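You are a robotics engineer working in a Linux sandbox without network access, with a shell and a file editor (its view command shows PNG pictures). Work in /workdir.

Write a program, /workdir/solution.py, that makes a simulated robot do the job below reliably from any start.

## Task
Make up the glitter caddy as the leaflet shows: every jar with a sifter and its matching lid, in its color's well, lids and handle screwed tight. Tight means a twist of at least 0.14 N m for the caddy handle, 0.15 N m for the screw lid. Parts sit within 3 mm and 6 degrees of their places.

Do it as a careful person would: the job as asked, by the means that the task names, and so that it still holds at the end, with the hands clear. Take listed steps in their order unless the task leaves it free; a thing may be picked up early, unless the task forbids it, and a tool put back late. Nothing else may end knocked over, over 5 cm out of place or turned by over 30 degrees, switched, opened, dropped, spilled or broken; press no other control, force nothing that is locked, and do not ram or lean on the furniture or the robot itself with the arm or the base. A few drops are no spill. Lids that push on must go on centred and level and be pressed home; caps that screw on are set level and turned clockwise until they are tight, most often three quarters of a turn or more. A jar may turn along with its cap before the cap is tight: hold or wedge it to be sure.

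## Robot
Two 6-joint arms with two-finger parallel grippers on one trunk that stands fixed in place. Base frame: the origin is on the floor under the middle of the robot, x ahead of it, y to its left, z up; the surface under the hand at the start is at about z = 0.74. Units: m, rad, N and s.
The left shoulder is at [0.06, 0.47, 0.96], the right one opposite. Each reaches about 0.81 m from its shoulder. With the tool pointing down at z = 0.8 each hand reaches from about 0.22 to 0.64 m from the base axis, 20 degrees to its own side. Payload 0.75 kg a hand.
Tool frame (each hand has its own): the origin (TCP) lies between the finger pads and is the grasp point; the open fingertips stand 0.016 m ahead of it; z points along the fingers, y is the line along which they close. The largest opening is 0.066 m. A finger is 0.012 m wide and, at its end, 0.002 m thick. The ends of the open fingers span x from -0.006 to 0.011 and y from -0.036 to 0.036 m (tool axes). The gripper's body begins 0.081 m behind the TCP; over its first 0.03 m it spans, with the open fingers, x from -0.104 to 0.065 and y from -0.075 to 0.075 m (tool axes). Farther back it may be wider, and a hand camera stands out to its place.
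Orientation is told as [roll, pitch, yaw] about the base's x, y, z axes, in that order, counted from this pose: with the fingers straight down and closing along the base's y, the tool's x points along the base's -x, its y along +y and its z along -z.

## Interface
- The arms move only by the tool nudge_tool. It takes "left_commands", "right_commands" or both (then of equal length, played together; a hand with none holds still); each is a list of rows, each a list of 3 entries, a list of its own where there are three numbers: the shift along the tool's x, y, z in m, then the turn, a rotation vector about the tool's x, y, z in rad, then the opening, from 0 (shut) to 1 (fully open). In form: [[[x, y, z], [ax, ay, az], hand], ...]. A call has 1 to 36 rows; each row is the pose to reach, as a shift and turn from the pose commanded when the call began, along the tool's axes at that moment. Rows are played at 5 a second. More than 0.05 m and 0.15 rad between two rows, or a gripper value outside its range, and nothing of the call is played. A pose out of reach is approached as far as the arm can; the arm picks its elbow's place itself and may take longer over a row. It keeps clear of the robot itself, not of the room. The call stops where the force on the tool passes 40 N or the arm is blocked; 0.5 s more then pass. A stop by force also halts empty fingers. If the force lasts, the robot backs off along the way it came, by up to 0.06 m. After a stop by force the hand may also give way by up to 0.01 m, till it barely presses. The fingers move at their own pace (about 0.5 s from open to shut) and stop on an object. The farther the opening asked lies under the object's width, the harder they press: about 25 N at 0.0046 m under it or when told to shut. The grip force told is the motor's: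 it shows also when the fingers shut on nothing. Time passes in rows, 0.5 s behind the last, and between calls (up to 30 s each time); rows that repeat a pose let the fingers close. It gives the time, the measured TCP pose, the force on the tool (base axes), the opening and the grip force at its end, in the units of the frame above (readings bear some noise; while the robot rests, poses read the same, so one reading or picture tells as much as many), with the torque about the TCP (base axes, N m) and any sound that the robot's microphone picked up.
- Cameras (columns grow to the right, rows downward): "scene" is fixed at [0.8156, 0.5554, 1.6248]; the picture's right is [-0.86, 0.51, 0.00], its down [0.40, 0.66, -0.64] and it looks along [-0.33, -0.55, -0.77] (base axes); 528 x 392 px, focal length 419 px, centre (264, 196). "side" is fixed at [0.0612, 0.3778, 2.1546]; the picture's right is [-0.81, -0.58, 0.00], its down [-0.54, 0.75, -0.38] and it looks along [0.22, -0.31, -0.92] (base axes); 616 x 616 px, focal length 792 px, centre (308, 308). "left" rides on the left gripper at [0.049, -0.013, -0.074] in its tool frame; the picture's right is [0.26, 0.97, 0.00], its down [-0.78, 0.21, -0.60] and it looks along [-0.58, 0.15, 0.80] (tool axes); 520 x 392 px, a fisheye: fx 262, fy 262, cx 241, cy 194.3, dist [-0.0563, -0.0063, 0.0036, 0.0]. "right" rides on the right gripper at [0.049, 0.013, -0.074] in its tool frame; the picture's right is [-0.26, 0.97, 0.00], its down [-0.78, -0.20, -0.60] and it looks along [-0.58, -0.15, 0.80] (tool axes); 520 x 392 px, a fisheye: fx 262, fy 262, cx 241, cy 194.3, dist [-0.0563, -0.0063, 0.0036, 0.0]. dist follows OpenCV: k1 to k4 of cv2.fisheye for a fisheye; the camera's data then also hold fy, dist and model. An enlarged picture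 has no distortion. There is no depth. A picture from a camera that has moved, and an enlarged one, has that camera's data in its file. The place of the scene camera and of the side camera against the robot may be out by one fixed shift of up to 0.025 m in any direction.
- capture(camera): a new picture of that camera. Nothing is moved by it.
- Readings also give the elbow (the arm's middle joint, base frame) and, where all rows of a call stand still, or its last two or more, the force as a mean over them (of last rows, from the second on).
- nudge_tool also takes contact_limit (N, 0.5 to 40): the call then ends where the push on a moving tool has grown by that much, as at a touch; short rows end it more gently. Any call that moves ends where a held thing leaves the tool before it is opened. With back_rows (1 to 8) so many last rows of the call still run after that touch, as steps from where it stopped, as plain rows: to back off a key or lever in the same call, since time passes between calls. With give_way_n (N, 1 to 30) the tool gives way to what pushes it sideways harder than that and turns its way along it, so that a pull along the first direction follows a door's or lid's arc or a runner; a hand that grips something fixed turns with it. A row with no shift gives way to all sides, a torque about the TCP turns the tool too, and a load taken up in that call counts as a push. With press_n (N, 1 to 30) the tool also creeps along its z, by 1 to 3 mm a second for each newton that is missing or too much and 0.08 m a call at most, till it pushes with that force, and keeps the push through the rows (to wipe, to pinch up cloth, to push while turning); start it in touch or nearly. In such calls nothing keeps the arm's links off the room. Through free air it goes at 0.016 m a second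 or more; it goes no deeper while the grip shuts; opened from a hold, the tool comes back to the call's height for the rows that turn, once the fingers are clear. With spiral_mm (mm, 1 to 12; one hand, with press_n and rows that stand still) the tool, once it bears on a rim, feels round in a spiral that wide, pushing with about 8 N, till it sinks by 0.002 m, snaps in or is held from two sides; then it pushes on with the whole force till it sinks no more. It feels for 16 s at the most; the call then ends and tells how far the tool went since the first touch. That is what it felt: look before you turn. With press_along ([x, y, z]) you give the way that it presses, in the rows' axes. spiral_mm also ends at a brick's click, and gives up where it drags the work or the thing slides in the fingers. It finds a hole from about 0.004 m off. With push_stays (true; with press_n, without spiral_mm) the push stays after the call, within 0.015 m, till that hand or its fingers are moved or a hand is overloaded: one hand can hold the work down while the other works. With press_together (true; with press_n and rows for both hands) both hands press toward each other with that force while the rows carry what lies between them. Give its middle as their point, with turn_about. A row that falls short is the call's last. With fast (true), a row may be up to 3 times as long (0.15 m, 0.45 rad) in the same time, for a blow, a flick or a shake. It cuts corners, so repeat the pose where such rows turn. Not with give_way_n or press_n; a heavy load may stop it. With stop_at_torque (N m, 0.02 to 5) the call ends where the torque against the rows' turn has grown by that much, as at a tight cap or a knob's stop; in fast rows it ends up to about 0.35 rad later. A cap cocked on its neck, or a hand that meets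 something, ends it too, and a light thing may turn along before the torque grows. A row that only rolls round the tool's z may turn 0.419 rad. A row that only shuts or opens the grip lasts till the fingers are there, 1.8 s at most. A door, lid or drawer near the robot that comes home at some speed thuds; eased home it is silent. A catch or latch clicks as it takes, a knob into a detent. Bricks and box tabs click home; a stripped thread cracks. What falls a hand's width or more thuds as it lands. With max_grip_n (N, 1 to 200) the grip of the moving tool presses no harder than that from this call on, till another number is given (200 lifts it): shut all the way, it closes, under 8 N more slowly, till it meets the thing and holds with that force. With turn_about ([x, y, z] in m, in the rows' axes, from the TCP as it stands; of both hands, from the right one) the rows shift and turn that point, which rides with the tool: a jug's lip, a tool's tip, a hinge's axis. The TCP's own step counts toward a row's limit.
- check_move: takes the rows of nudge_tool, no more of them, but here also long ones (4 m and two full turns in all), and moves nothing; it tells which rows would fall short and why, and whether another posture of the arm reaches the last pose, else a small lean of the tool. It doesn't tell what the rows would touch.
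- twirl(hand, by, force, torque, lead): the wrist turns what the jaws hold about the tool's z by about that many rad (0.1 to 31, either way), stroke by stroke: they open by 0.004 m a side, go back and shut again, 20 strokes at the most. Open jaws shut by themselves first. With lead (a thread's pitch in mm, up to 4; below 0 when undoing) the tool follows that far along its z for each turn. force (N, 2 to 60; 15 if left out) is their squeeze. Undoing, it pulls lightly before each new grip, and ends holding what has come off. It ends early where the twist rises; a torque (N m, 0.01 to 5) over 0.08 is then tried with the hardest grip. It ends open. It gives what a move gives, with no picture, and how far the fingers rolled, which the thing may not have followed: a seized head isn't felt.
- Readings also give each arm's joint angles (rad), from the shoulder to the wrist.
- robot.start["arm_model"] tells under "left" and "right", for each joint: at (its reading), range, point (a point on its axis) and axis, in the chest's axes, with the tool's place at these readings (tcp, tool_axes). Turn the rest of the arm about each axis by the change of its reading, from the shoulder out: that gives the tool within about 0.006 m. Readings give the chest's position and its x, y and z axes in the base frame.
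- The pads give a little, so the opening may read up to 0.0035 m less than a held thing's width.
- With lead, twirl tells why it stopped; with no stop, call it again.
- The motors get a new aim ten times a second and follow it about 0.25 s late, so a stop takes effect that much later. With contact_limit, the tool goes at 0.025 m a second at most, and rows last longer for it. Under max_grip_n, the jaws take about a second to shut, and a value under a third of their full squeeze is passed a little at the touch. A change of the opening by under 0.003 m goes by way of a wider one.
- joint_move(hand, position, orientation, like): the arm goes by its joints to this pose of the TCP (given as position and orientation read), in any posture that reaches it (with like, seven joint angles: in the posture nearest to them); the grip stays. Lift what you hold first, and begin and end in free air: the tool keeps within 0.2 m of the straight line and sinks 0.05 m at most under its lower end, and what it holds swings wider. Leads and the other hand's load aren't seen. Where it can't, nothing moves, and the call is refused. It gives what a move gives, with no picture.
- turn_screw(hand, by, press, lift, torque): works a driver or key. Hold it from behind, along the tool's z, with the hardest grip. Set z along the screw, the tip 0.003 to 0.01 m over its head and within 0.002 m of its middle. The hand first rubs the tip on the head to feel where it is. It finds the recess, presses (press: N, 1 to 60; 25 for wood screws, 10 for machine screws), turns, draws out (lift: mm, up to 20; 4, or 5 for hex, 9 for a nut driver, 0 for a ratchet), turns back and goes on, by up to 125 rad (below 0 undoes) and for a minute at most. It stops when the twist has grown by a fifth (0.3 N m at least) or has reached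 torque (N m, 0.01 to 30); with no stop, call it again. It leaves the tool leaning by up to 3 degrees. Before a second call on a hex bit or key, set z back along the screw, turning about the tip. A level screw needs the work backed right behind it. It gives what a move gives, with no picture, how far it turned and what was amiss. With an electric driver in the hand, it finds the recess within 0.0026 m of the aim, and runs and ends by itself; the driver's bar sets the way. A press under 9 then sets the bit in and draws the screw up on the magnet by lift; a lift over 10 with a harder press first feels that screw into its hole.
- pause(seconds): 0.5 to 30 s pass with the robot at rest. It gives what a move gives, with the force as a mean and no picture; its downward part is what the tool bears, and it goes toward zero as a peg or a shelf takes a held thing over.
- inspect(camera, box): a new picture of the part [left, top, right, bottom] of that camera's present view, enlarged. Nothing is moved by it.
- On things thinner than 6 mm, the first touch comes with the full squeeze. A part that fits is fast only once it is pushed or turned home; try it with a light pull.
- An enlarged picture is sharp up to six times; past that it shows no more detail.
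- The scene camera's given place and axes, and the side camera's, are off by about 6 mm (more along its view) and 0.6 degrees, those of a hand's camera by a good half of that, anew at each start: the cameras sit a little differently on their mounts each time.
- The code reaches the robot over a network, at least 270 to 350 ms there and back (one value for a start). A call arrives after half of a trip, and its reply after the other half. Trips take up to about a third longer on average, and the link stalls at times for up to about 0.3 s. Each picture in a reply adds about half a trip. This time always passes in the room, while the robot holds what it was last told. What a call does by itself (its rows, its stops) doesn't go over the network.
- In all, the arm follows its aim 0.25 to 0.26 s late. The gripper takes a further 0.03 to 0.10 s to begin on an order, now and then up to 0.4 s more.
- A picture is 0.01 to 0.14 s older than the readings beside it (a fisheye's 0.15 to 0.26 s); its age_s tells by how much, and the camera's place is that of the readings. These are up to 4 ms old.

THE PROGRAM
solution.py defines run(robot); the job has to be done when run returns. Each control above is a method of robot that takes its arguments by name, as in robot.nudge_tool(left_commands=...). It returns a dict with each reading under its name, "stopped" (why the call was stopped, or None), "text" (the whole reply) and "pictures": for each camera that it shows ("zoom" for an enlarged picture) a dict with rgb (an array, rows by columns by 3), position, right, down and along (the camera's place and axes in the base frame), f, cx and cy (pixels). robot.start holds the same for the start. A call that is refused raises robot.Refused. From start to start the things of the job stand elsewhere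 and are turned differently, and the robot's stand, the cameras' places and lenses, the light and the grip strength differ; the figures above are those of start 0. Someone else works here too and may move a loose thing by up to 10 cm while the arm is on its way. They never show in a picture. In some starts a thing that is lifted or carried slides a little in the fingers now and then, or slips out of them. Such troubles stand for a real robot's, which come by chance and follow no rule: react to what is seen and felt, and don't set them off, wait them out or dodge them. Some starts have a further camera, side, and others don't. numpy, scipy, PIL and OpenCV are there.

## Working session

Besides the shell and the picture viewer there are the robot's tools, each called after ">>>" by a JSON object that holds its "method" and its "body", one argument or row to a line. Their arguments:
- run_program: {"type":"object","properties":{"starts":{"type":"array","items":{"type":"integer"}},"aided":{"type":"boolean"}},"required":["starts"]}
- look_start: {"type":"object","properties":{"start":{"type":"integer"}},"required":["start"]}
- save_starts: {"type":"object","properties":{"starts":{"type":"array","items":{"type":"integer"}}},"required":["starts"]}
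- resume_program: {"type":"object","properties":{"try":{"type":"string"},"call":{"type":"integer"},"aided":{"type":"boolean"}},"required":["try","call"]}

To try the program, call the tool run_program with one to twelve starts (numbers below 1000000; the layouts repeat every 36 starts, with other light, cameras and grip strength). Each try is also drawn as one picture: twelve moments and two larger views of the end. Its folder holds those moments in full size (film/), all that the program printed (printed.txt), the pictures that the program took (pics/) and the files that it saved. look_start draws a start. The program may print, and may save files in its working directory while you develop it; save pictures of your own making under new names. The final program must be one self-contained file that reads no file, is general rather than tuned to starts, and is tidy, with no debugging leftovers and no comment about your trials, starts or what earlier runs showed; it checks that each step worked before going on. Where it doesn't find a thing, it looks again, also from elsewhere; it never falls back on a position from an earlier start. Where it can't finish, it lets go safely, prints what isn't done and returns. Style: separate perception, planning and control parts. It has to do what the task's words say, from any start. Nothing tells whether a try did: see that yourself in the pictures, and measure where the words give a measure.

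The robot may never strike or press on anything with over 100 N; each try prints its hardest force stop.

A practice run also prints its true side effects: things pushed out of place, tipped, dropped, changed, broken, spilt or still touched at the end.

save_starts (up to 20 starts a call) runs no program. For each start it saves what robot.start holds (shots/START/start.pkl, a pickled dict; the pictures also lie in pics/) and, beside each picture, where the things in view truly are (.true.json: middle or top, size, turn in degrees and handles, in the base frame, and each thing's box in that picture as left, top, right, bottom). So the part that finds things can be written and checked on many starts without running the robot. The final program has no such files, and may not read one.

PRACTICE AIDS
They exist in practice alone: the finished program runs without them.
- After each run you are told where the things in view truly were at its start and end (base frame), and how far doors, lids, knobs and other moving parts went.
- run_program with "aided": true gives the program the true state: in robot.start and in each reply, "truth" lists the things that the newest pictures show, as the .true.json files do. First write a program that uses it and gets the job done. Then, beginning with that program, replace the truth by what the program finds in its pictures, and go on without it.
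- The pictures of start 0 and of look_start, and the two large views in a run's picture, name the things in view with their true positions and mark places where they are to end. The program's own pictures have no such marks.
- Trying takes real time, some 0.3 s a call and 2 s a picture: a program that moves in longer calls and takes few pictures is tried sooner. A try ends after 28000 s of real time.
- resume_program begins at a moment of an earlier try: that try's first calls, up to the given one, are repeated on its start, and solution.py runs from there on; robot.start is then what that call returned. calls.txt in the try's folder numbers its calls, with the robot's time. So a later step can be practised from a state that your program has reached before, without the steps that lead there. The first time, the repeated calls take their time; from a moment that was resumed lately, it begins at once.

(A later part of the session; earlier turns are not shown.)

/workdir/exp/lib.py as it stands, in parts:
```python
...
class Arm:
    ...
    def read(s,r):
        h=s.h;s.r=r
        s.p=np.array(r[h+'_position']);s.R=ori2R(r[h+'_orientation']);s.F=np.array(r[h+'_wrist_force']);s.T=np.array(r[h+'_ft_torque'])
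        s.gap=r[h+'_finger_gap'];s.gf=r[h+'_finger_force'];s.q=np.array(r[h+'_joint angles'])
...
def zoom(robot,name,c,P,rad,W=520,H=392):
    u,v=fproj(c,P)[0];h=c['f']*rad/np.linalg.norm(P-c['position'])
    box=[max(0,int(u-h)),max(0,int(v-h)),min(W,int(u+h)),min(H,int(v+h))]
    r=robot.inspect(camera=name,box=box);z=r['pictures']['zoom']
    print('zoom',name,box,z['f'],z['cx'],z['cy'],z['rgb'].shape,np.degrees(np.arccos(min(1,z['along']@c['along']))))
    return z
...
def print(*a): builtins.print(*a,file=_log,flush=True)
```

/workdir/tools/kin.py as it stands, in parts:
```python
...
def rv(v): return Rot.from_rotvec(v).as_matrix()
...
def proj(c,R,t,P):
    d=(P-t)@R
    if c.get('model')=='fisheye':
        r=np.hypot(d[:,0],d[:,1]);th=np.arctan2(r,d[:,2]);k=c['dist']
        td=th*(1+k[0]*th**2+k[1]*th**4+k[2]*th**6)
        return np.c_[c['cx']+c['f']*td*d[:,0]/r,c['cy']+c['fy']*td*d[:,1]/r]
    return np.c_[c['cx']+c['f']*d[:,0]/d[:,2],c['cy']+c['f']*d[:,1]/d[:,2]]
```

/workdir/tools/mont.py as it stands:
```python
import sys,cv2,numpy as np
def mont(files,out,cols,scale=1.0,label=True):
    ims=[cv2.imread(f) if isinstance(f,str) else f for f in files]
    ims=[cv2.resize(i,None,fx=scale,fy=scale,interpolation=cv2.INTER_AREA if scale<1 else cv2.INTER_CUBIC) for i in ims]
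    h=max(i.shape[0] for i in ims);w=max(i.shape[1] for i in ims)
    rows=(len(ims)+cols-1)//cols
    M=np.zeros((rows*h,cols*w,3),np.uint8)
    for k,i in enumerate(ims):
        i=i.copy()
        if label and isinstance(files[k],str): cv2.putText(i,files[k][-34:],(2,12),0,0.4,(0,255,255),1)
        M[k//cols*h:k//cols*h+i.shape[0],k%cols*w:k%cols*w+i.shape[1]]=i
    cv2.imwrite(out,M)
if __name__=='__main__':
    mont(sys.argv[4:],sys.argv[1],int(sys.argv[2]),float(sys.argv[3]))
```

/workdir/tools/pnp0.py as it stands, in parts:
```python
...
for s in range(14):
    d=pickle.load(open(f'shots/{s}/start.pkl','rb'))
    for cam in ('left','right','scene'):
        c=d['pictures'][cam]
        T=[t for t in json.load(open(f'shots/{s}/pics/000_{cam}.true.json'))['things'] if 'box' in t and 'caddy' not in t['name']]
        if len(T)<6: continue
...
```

View /workdir/view/a.png

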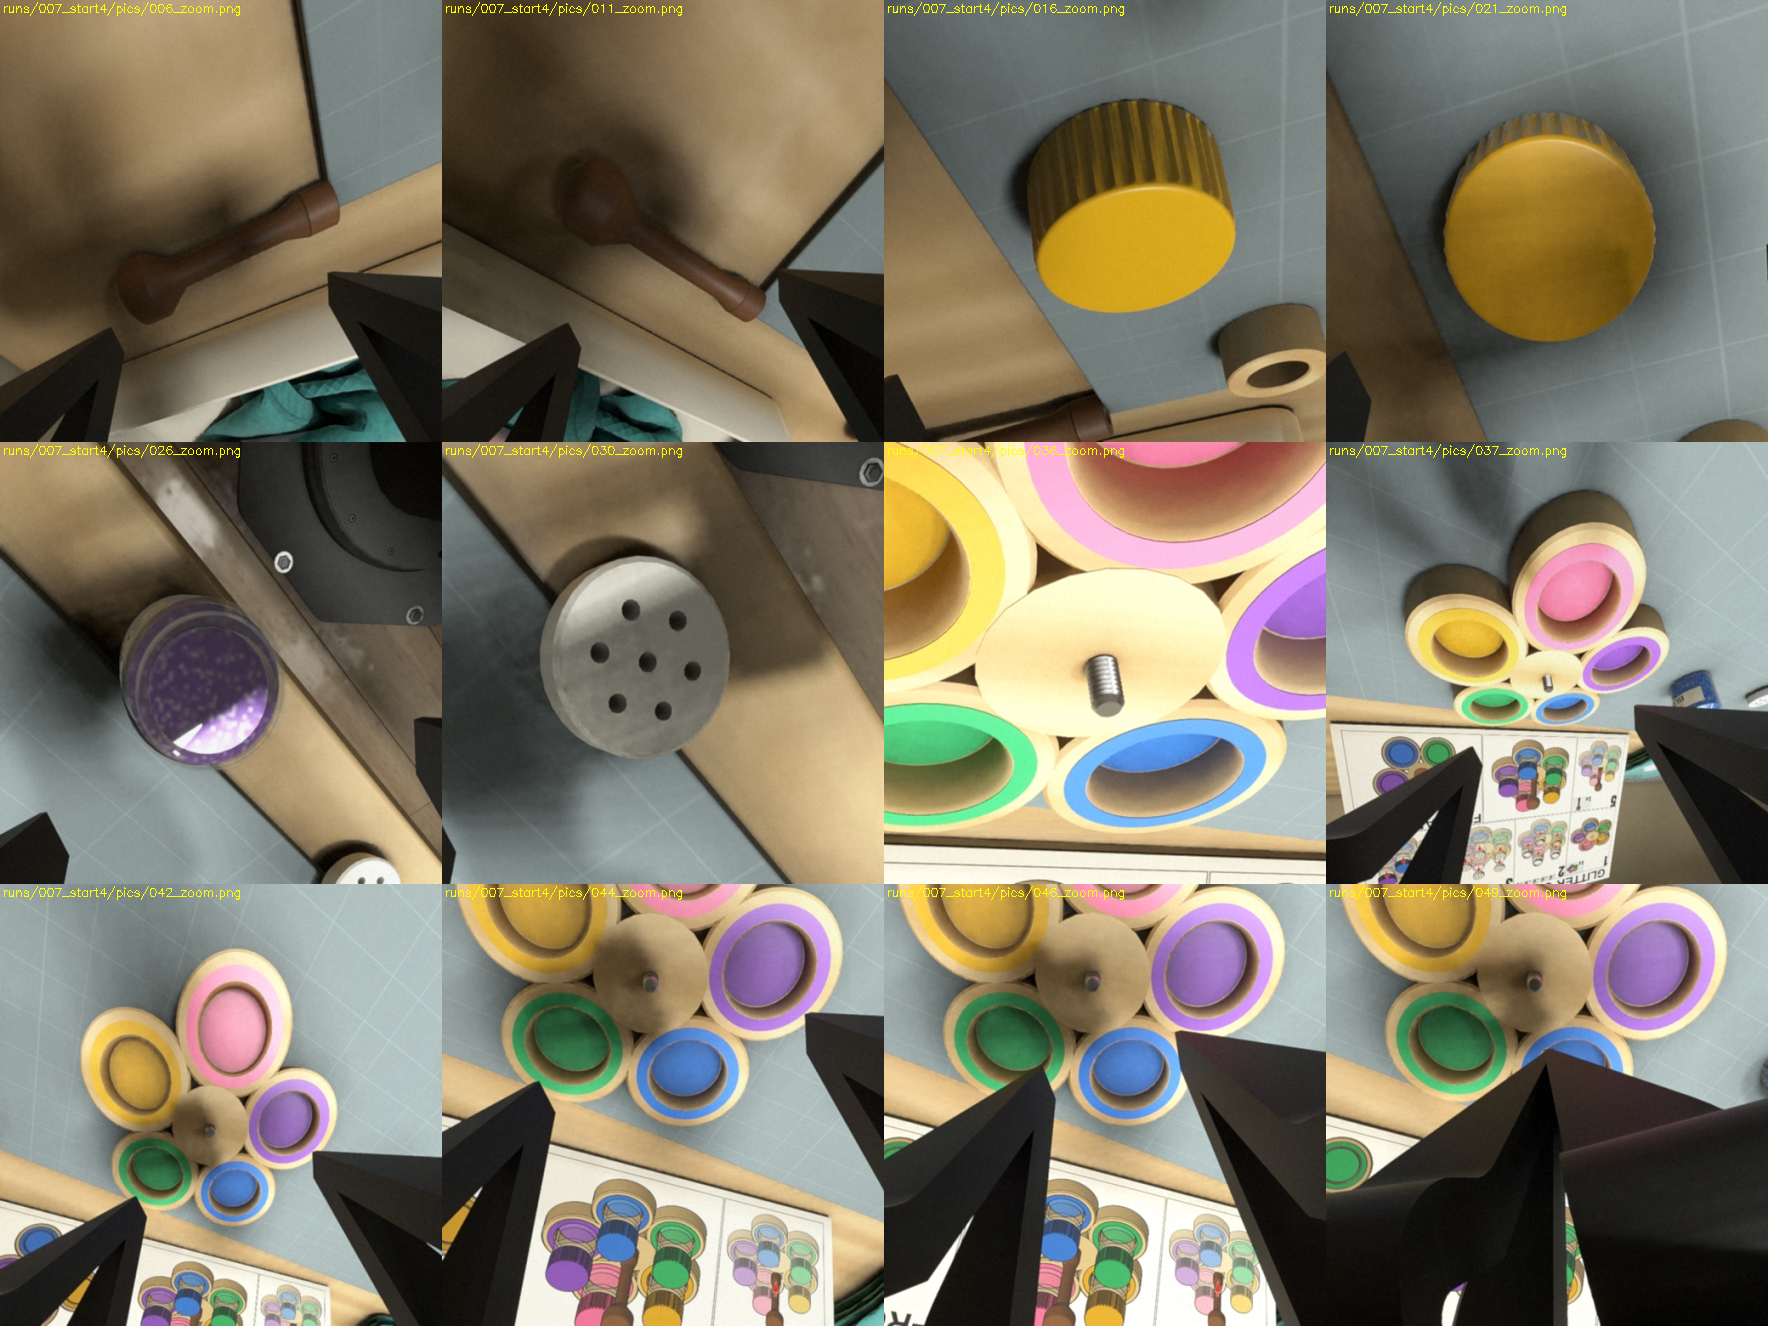

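```bash
cd /workdir; cat > tools/ortho.py <<'E'
import sys,pickle,glob,cv2,json;sys.path.insert(0,'tools')
from kin import *
from mont import mont
def truecam(s,cam):
    d=pickle.load(open(f'shots/{s}/start.pkl','rb'));c=d['pictures'][cam]
    T=[t for t in json.load(open(f'shots/{s}/pics/000_{cam}.true.json'))['things'] if 'box' in t and 'caddy' not in t['name']]
    P=np.array([t['centre'] for t in T]); uv=np.array([[(t['box'][0]+t['box'][2])/2,(t['box'][1]+t['box'][3])/2] for t in T])
    R0=np.c_[c['right'],c['down'],c['along']]
    f=lambda x: np.r_[(proj(c,rv(x[:3])@R0,c['position']+x[3:],P)-uv).ravel(),x[3:]*30]
    x=least_squares(f,np.zeros(6),loss='cauchy',f_scale=1).x
    return c,rv(x[:3])@R0,c['position']+x[3:]
def ortho(s,cam='side',z=.748,res=.002):
    c,R,t=truecam(s,cam)
    X,Y=np.meshgrid(np.arange(1.1,.15,-res),np.arange(.85,-.85,-res),indexing='ij')
    uv=proj(c,R,t,np.c_[X.ravel(),Y.ravel(),np.full(X.size,z)]).astype(np.float32).reshape(*X.shape,2)-.5
    return cv2.remap(c['rgb'][...,::-1].copy(),uv,None,cv2.INTER_LINEAR)
if __name__=='__main__':
    groups={}
    for s in range(36):
        o=ortho(s);h=cv2.cvtColor(cv2.GaussianBlur(o,(0,0),1),cv2.COLOR_BGR2HSV)
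        m=((h[...,0]>70)&(h[...,0]<115)&(h[...,1]>12)&(h[...,1]<90))[190:425,170:700]
        rows=np.nonzero(m.mean(1)>.4)[0];cols=np.nonzero(m.mean(0)>.25)[0]
        b=(1.1-(rows[-1]+190)*.002,1.1-(rows[0]+190)*.002,.85-(cols[-1]+170)*.002,.85-(cols[0]+170)*.002)
        k=(round(b[1]/.05),round(b[3]/.05));groups.setdefault(k,[]).append((s,o))
        print(s,np.round(b,3),end='; ')
    ims=[]
    for k,g in groups.items():
        print(k,[s for s,_ in g])
        if len(g)<3: continue
        m=np.median([o for _,o in g],axis=0).astype(np.uint8)
        for x in np.arange(.2,1.1,.1): cv2.line(m,(0,int((1.1-x)/.002)),(850,int((1.1-x)/.002)),(0,0,255),1);cv2.putText(m,'%.1f'%x,(0,int((1.1-x)/.002)),0,.4,(0,255,255))
        for y in np.arange(-.8,.81,.2): cv2.line(m,(int((.85-y)/.002),0),(int((.85-y)/.002),500),(0,0,255),1);cv2.putText(m,'%.1f'%y,(int((.85-y)/.002),12),0,.4,(0,255,255))
        ims.append(m)
    mont(ims,'view/a.png',2)
E
python3 tools/ortho.py
```

```text
0 [ 0.338  0.66  -0.474  0.378]; 1 [ 0.336  0.66  -0.476  0.376]; Traceback (most recent call last):
  File "/workdir/tools/ortho.py", line 23, in <module>
    b=(1.1-(rows[-1]+190)*.002,1.1-(rows[0]+190)*.002,.85-(cols[-1]+170)*.002,.85-(cols[0]+170)*.002)
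            ~~~~^^^^
IndexError: index -1 is out of bounds for axis 0 with size 0
```

View /workdir/view/a.png

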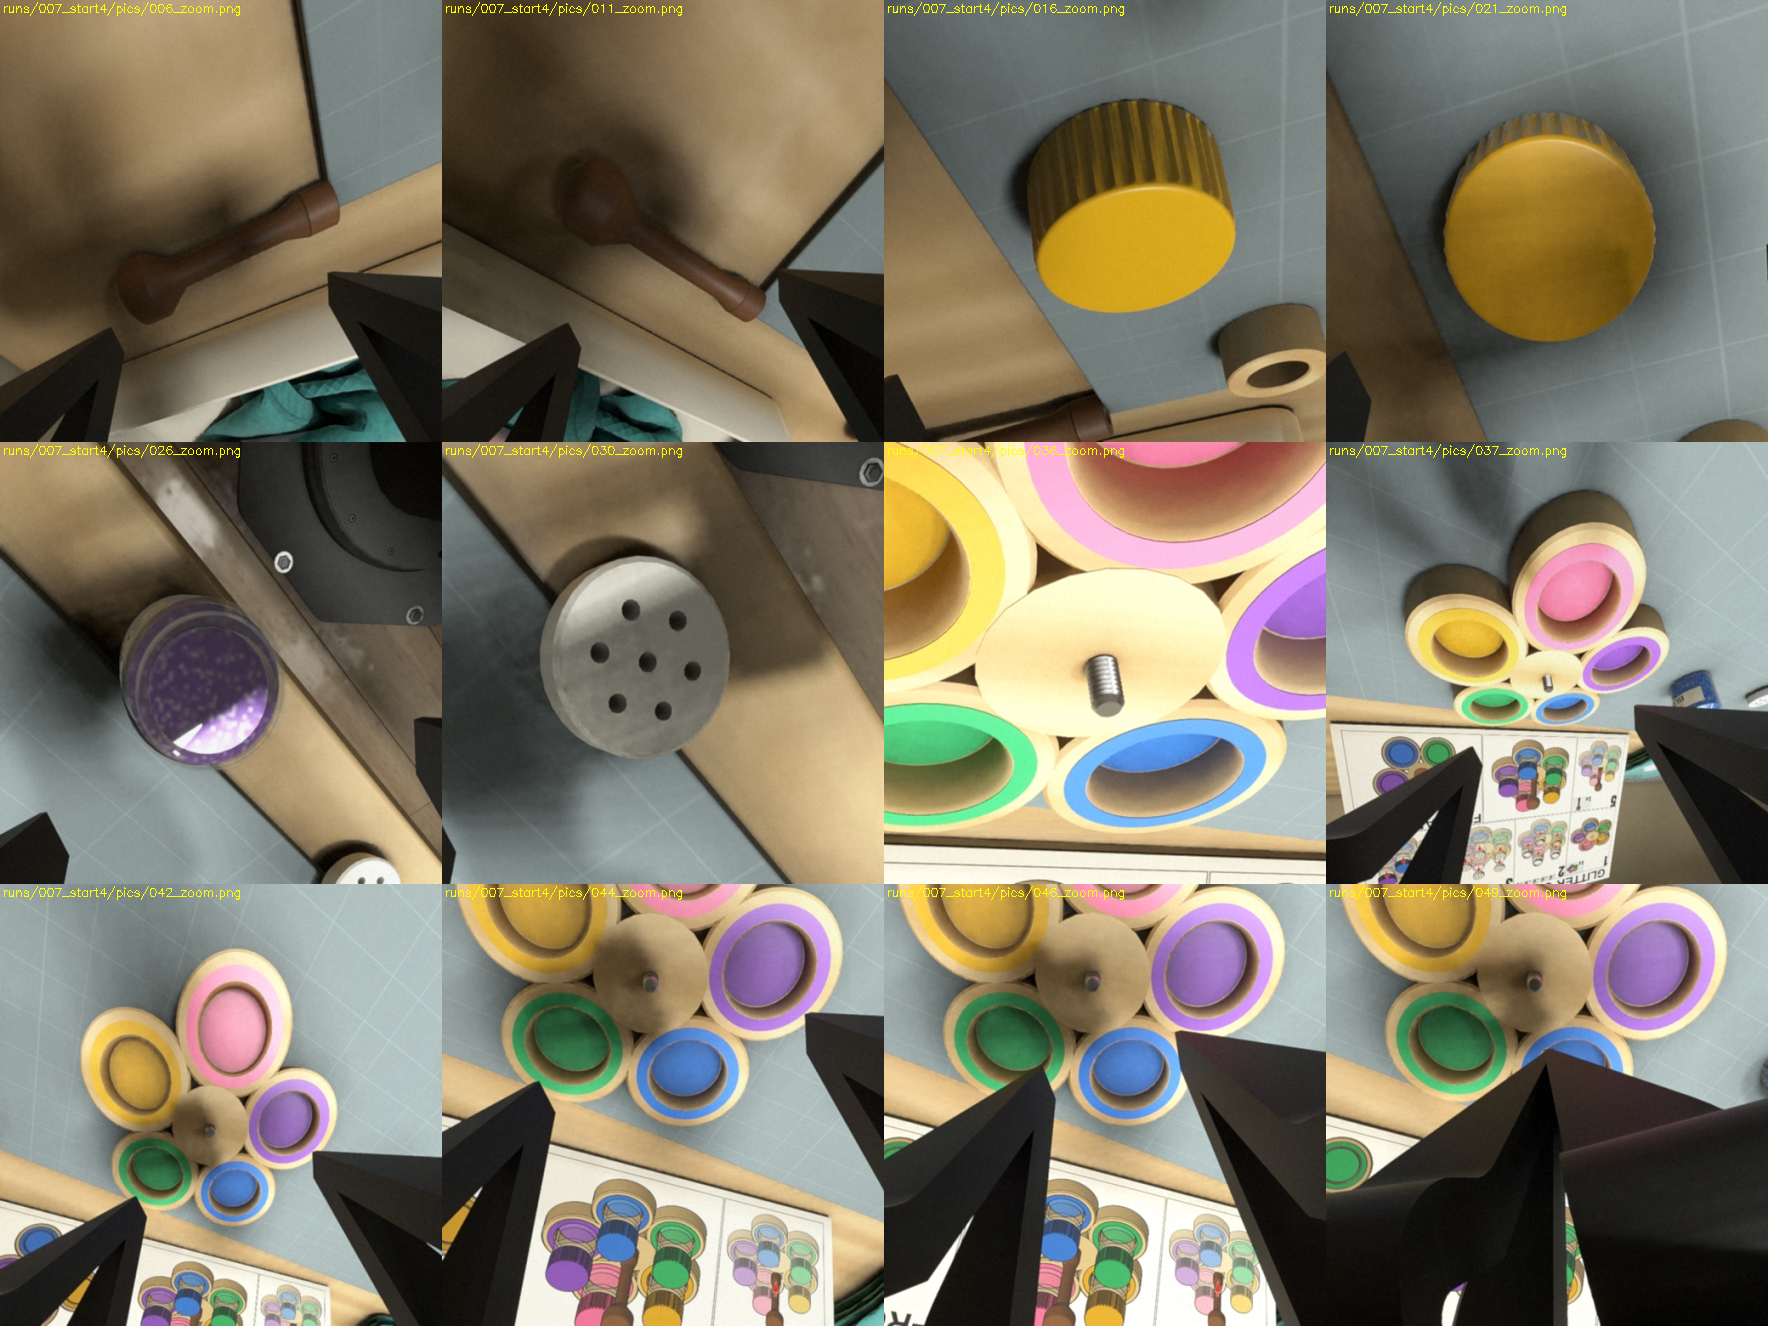

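```bash
cd /workdir; rm -f view/*; python3 - <<'E'
import re
s=open('tools/ortho.py').read()
a=s.index("        o=ortho(s);h=");b=s.index("    ims=[]")
s=s[:a]+'''        o=ortho(s);f=np.log((o[...,2]+10.)/(o[...,0]+10.)).astype(np.float32).clip(-.3,.6)
        if s==0: ref=f[60:-50,120:-100]
        m=cv2.matchTemplate(f,ref,cv2.TM_CCOEFF_NORMED);i,j=np.unravel_index(m.argmax(),m.shape)
        b=(-(i-60)*.002,-(j-120)*.002)
        k=(round(b[0]/.05),round(b[1]/.05));groups.setdefault(k,[]).append((s,o))
        print(s,np.round(b,3),end='; ')
'''+s[b:]
open('tools/ortho.py','w').write(s)
E
python3 tools/ortho.py; ls view
```

```text
0 [0. 0.]; 1 [0. 0.]; 2 [-0.05  0.05]; 3 [-0.048  0.056]; 4 [-0.05 -0.05]; 5 [ 0.002 -0.002]; 6 [ 0.002 -0.006]; 7 [0.002 0.   ]; 8 [-0.048  0.05 ]; 9 [-0.048  0.052]; 10 [-0.052  0.004]; 11 [0.002 0.   ]; 12 [-0.05  0.05]; 13 [0.002 0.002]; 14 [0.002 0.05 ]; 15 [0.    0.004]; 16 [ 0.    -0.002]; 17 [ 0.002 -0.002]; 18 [-0.048  0.   ]; 19 [ 0.    -0.046]; 20 [0.002 0.004]; 21 [0.    0.004]; 22 [ 0.002 -0.004]; 23 [0.    0.004]; 24 [0.002 0.   ]; 25 [0.002 0.052]; 26 [0.002 0.006]; 27 [-0.05  0.05]; 28 [-0.048  0.   ]; 29 [-0.05   0.052]; 30 [0. 0.]; 31 [-0.048  0.002]; 32 [ 0.004 -0.008]; 33 [-0.048  0.048]; 34 [-0.052  0.052]; 35 [0.002 0.002]; (0, 0) [0, 1, 5, 6, 7, 11, 13, 15, 16, 17, 20, 21, 22, 23, 24, 26, 30, 32, 35]
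(-1, 1) [2, 3, 8, 9, 12, 27, 29, 33, 34]
(-1, -1) [4]
(-1, 0) [10, 18, 28, 31]
(0, 1) [14, 25]
(0, -1) [19]
a.png
```

View /workdir/view/a.png

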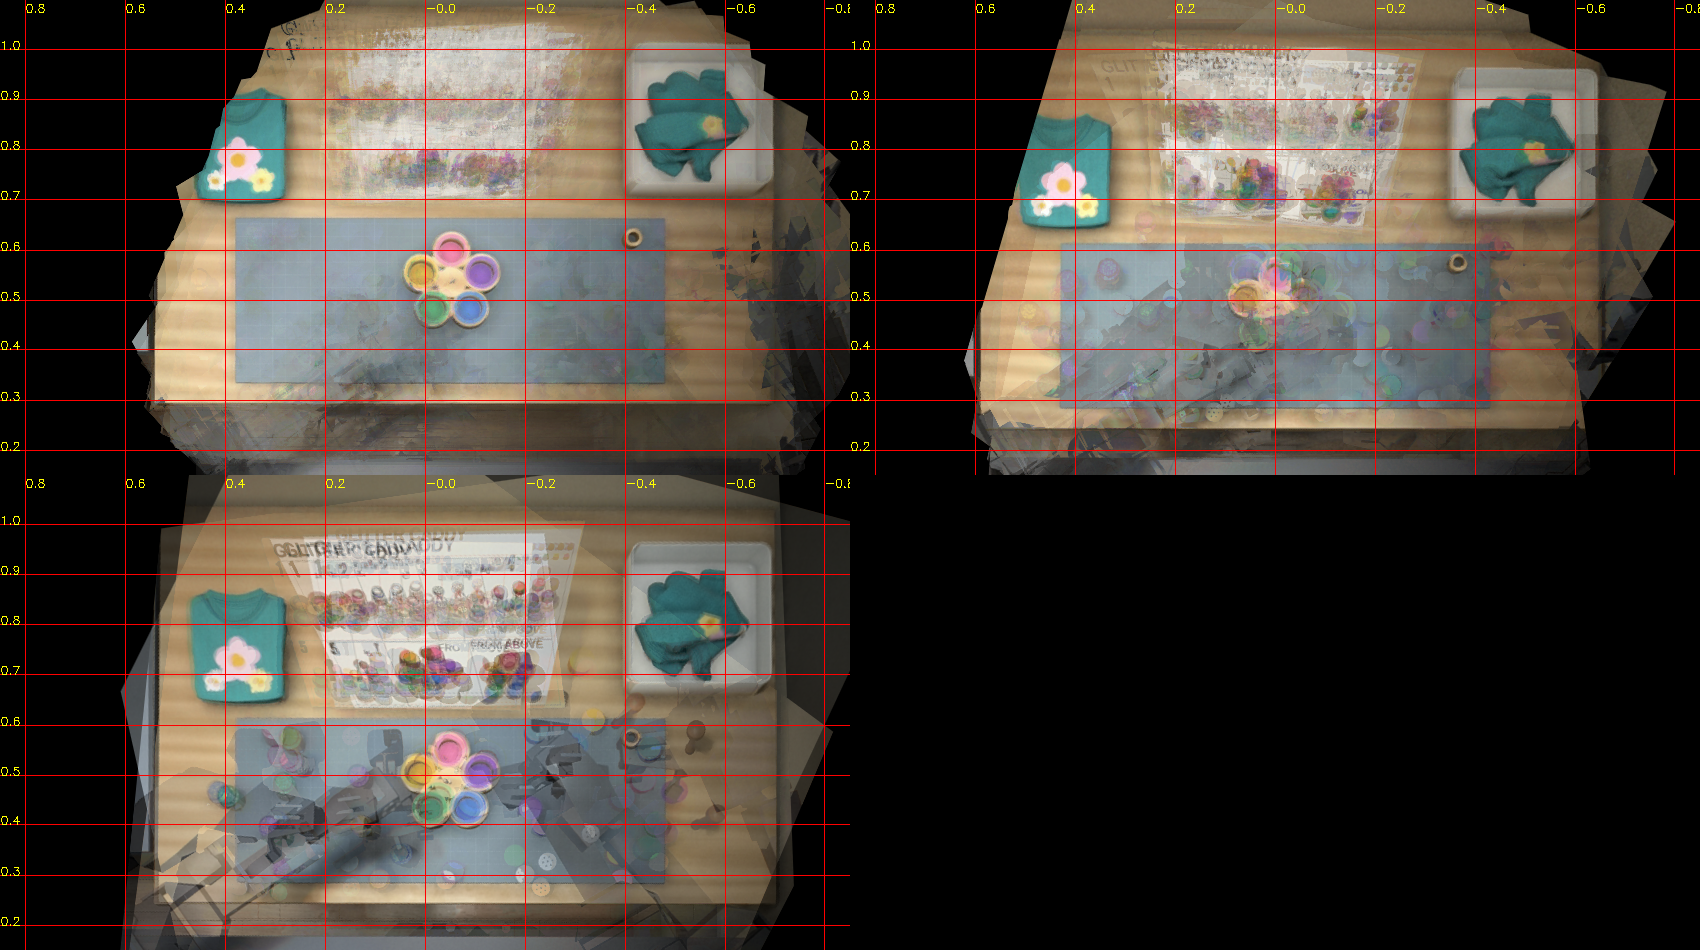

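```bash
cd /workdir; rm -f view/*
cat > tools/colstat.py <<'E'
import sys,os;sys.path.insert(0,'tools')
from ortho import *
import collections
D=collections.defaultdict(list);names=['pink','gold','green','blue','purple']
for s in sorted(map(int,os.listdir('shots'))):
  for cam in ('left','right'):
    try: c,R,t=truecam(s,cam)
    except Exception: continue
    T=json.load(open(f'shots/{s}/pics/000_{cam}.true.json'))['things']
    if sum('box' in x for x in T)<8: continue
    im=cv2.blur(c['rgb'].astype(np.float32),(3,3))
    def add(n,P):
        u,v=proj(c,R,t,np.array([P]))[0]
        if 30<u<480 and 3<v<300 and im[int(v),int(u)].max()>40 and np.linalg.norm(P-t)<.5: D[n].append(im[int(v),int(u)])
    for i,x in enumerate(T):
        P=np.array(x['centre'])
        if 'box' not in x: continue
        if 'jar' in x['name']: add('jar '+names[i//2-1],P+[0,0,.018]);add('jar '+names[i//2-1],P+[0,0,-.022])
        if 'lid' in x['name']: add('lid '+names[i-12],P+[0,0,.011]);add('lid '+names[i-12],P+[0,0,-.011])
        if 'sifter' in x['name']: add('sifter',P+[0.013,0,.007])
        if 'handle' in x['name'] and not x['tilt']: add('handle',P+[0,0,.045])
        if 'base' in x['name']:
            for k in range(5):
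                a=np.radians(x['yaw']+90+72*k);e=np.array([np.cos(a),np.sin(a),0])
                add('ring '+names[k],P+e*(.063+.027)+[0,0,.005]);add('cwood',P+e*.018+[0,0,.005])
    for y in np.arange(-.35,.35,.07): add('mat',np.array([.38,y,.748]))
    for P in ([.5,-.57,.74],[.72,-.33,.74],[.45,.47,.74],[.4,-.57,.74]): add('wood',np.array(P))
M=np.full((800,1000,3),255,np.uint8)
for n,v in sorted(D.items()):
    v=np.array(v);l=np.log(v+8);a=l[:,0]-l[:,1];b=(l[:,0]+l[:,1])/2-l[:,2]
    h=cv2.cvtColor((v/255)[None].astype(np.float32),cv2.COLOR_RGB2HSV)[0]
    p=lambda x,r=2:np.percentile(x,[10,50,90]).round(r)
    print('%-12s'%n,len(v),'H',p(h[:,0],0),'S',p(h[:,1]),'V',p(h[:,2]),'a',p(a),'b',p(b))
    for x,y,cc in zip(a,b,v):
        cv2.drawMarker(M,(int(560+x*380),int(380-y*220+100)),cc[::-1].tolist(),{'j':cv2.MARKER_CROSS,'l':cv2.MARKER_SQUARE,'r':cv2.MARKER_DIAMOND}.get(n[0],cv2.MARKER_TILTED_CROSS),6)
cv2.imwrite('view/a.png',M)
E
python3 tools/colstat.py
```

```text
cwood        272 H [35. 39. 51.] S [0.2  0.31 0.39] V [0.47 0.91 1.  ] a [0.03 0.11 0.16] b [0.2  0.31 0.4 ]
handle       40 H [20. 22. 25.] S [0.27 0.31 0.38] V [0.38 0.53 0.66] a [0.16 0.21 0.24] b [0.2  0.24 0.32]
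jar blue     73 H [213. 217. 219.] S [0.25 0.49 0.55] V [0.4  0.75 0.97] a [-0.35 -0.28 -0.11] b [-0.57 -0.48 -0.22]
jar gold     85 H [37. 42. 47.] S [0.32 0.54 0.63] V [0.39 0.66 0.93] a [0.07 0.17 0.21] b [0.32 0.62 0.83]
jar green    81 H [ 78. 140. 148.] S [0.21 0.4  0.46] V [0.32 0.57 0.84] a [-0.56 -0.47 -0.04] b [-0.02  0.05  0.16]
jar pink     67 H [ 45. 339. 349.] S [0.19 0.36 0.41] V [0.43 0.73 0.98] a [0.15 0.42 0.51] b [-0.02  0.06  0.13]
jar purple   88 H [253. 267. 278.] S [0.2  0.38 0.43] V [0.4  0.68 0.91] a [0.09 0.23 0.29] b [-0.42 -0.33 -0.02]
lid blue     112 H [212. 215. 217.] S [0.44 0.66 0.72] V [0.58 0.88 0.98] a [-0.66 -0.55 -0.28] b [-0.85 -0.74 -0.43]
lid gold     88 H [41. 44. 47.] S [0.58 0.79 0.86] V [0.64 0.83 0.99] a [0.13 0.23 0.28] b [0.77 1.32 1.58]
lid green    128 H [141. 146. 151.] S [0.4  0.61 0.67] V [0.49 0.73 0.93] a [-1.01 -0.88 -0.49] b [-0.11 -0.02  0.04]
lid pink     105 H [327. 338. 342.] S [0.27 0.48 0.53] V [0.67 0.89 0.99] a [0.31 0.63 0.71] b [-0.04  0.03  0.08]
mat          803 H [150. 194. 206.] S [0.05 0.11 0.2 ] V [0.4  0.59 0.75] a [-0.13 -0.08 -0.03] b [-0.13 -0.06  0.  ]
ring blue    77 H [129. 218. 226.] S [0.1  0.4  0.61] V [0.42 0.73 0.95] a [-0.45 -0.23  0.03] b [-0.67 -0.4   0.02]
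ring gold    57 H [42. 46. 57.] S [0.32 0.53 0.62] V [0.82 0.96 1.  ] a [0.02 0.13 0.19] b [0.37 0.67 0.83]
ring green   76 H [ 72. 122. 143.] S [0.32 0.4  0.52] V [0.36 0.56 0.77] a [-0.68 -0.38 -0.06] b [0.02 0.16 0.34]
ring pink    58 H [ 15.  33. 343.] S [0.14 0.23 0.3 ] V [0.7  0.92 0.99] a [0.05 0.12 0.2 ] b [0.06 0.19 0.25]
ring purple  50 H [273. 290. 319.] S [0.15 0.26 0.34] V [0.55 0.82 0.89] a [0.13 0.25 0.31] b [-0.26 -0.16  0.05]
sifter       284 H [ 30.  57. 206.] S [0.   0.03 0.09] V [0.69 0.93 1.  ] a [-0.03  0.    0.03] b [-0.02  0.01  0.07]
wood         52 H [33. 35. 41.] S [0.37 0.42 0.48] V [0.43 0.53 0.66] a [0.15 0.19 0.23] b [0.35 0.42 0.47]
```

```bash
cd /workdir; mkdir -p src; cat > src/10_geometry.py <<'E'
# ======================================================================
# Geometry
# ======================================================================

UP = np.array([0.0, 0.0, 1.0])
TOOL_DOWN = np.diag([-1.0, 1.0, -1.0])


def norm(v):
    return float(np.linalg.norm(v))


def unit(v):
    v = np.asarray(v, float)
    return v / np.maximum(np.linalg.norm(v, axis=-1, keepdims=True), 1e-12)


def angle_between(a, b):
    return math.acos(min(1.0, max(-1.0, float(unit(a) @ unit(b)))))


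def heading(angle):
    """Level unit vector(s) at this angle from the x axis."""
    return np.stack([np.cos(angle), np.sin(angle), np.zeros_like(angle, float)], -1)


def bearing(v):
    return math.atan2(v[1], v[0])


def rotation(vector):
    return cv2.Rodrigues(np.asarray(vector, float))[0]


def rotation_vector(matrix):
    return Rotation.from_matrix(matrix).as_rotvec()


def rotation_onto(a, b):
    """The smallest rotation that turns direction a into direction b."""
    axis = np.cross(a, b)
    if norm(axis) < 1e-9:
        axis = np.cross(a, [0.6, 0.8, 0.0])
    return rotation(unit(axis) * angle_between(a, b))


class Pose:
    """A rigid transform with rotation R and position p."""

    def __init__(self, R=None, p=(0.0, 0.0, 0.0)):
        self.R = np.eye(3) if R is None else np.asarray(R, float)
        self.p = np.array(p, float)

    @classmethod
    def along(cls, axis, p):
        return cls(rotation_onto(UP, unit(axis)), p)

    @property
    def z(self):
        return self.R[:, 2]

    def __matmul__(self, other):
        if isinstance(other, Pose):
            return Pose(self.R @ other.R, self.R @ other.p + self.p)
        return np.asarray(other, float) @ self.R.T + self.p

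    def inverse(self):
        return Pose(self.R.T, -self.R.T @ self.p)

    def shifted(self, shift):
        return Pose(self.R, self.p + shift)

    def raised(self, height):
        return self.shifted(UP * height)

    def stepped(self, step):
        """This pose after a shift and a turn (six numbers) in its own axes."""
        return self @ Pose(rotation(step[3:]), step[:3])

    def step_to(self, other):
        relative = self.inverse() @ other
        return np.r_[relative.p, rotation_vector(relative.R)]

    def toward(self, other, share):
        return self.stepped(self.step_to(other) * share)

    def turned_about(self, point, R):
        return Pose(R @ self.R, point + R @ (self.p - point))


def tool_axes(yaw, pitch=0.0):
    """Fingers down, facing along yaw, with their tips swung that way by pitch."""
    return rotation([0, 0, yaw]) @ rotation([0, -pitch, 0]) @ TOOL_DOWN


E
cat > src/00_head.py <<'E'
"""Makes up the glitter caddy: jars, sifters, lids and handle, in the leaflet's order."""

import itertools
import math
from dataclasses import dataclass, field
from functools import cached_property

import cv2
import numpy as np
from scipy import ndimage
from scipy.optimize import least_squares
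from scipy.spatial.transform import Rotation

E
cat > tools/dev.py <<'E'
import sys,glob,json,pickle,os
sys.path.insert(0,'/workdir/tools')
for _f in sorted(glob.glob('/workdir/src/*.py')): exec(compile(open(_f).read(),_f,'exec'))
from mont import mont
np.set_printoptions(precision=2,suppress=True,linewidth=200)
def load(f):
    c=json.load(open(f.replace('.png','.json')));c['rgb']=cv2.imread(f)[...,::-1].copy()
    for k in ('position','right','down','along'): c[k]=np.array(c[k])
    return c
def dots(im,uv,col=(0,0,255),s=1,r=1):
    for u,v in uv:
        if np.isfinite(u+v) and abs(u)<5000 and abs(v)<5000: cv2.circle(im,(int(((u+.5)*s-.5)*8),int(((v+.5)*s-.5)*8)),r*6,col,-1,cv2.LINE_AA,3)
    return im
def bgr(v,s=1): return cv2.resize(v.rgb[...,::-1].astype(np.uint8),None,fx=s,fy=s,interpolation=cv2.INTER_CUBIC)
E
python3 - <<'E'
import cv2,numpy as np,sys
sys.path.insert(0,'tools')
from mont import mont
def crop(f,b,s,g=1):
    i=cv2.imread(f)[b[1]:b[3],b[0]:b[2]];i=(255*(i/255.)**g).astype(np.uint8);i=cv2.resize(i,None,fx=s,fy=s,interpolation=cv2.INTER_CUBIC);return i
mont([crop('runs/006_start4/pics/003_zoom.png',(130,180,410,430),2.5),crop('runs/006_start4/pics/015_zoom.png',(160,210,390,420),3),crop('runs/007_start4/pics/006_zoom.png',(120,190,410,400),2.4,.6)],'view/a.png',3)
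E
```

```text
(no output)
```

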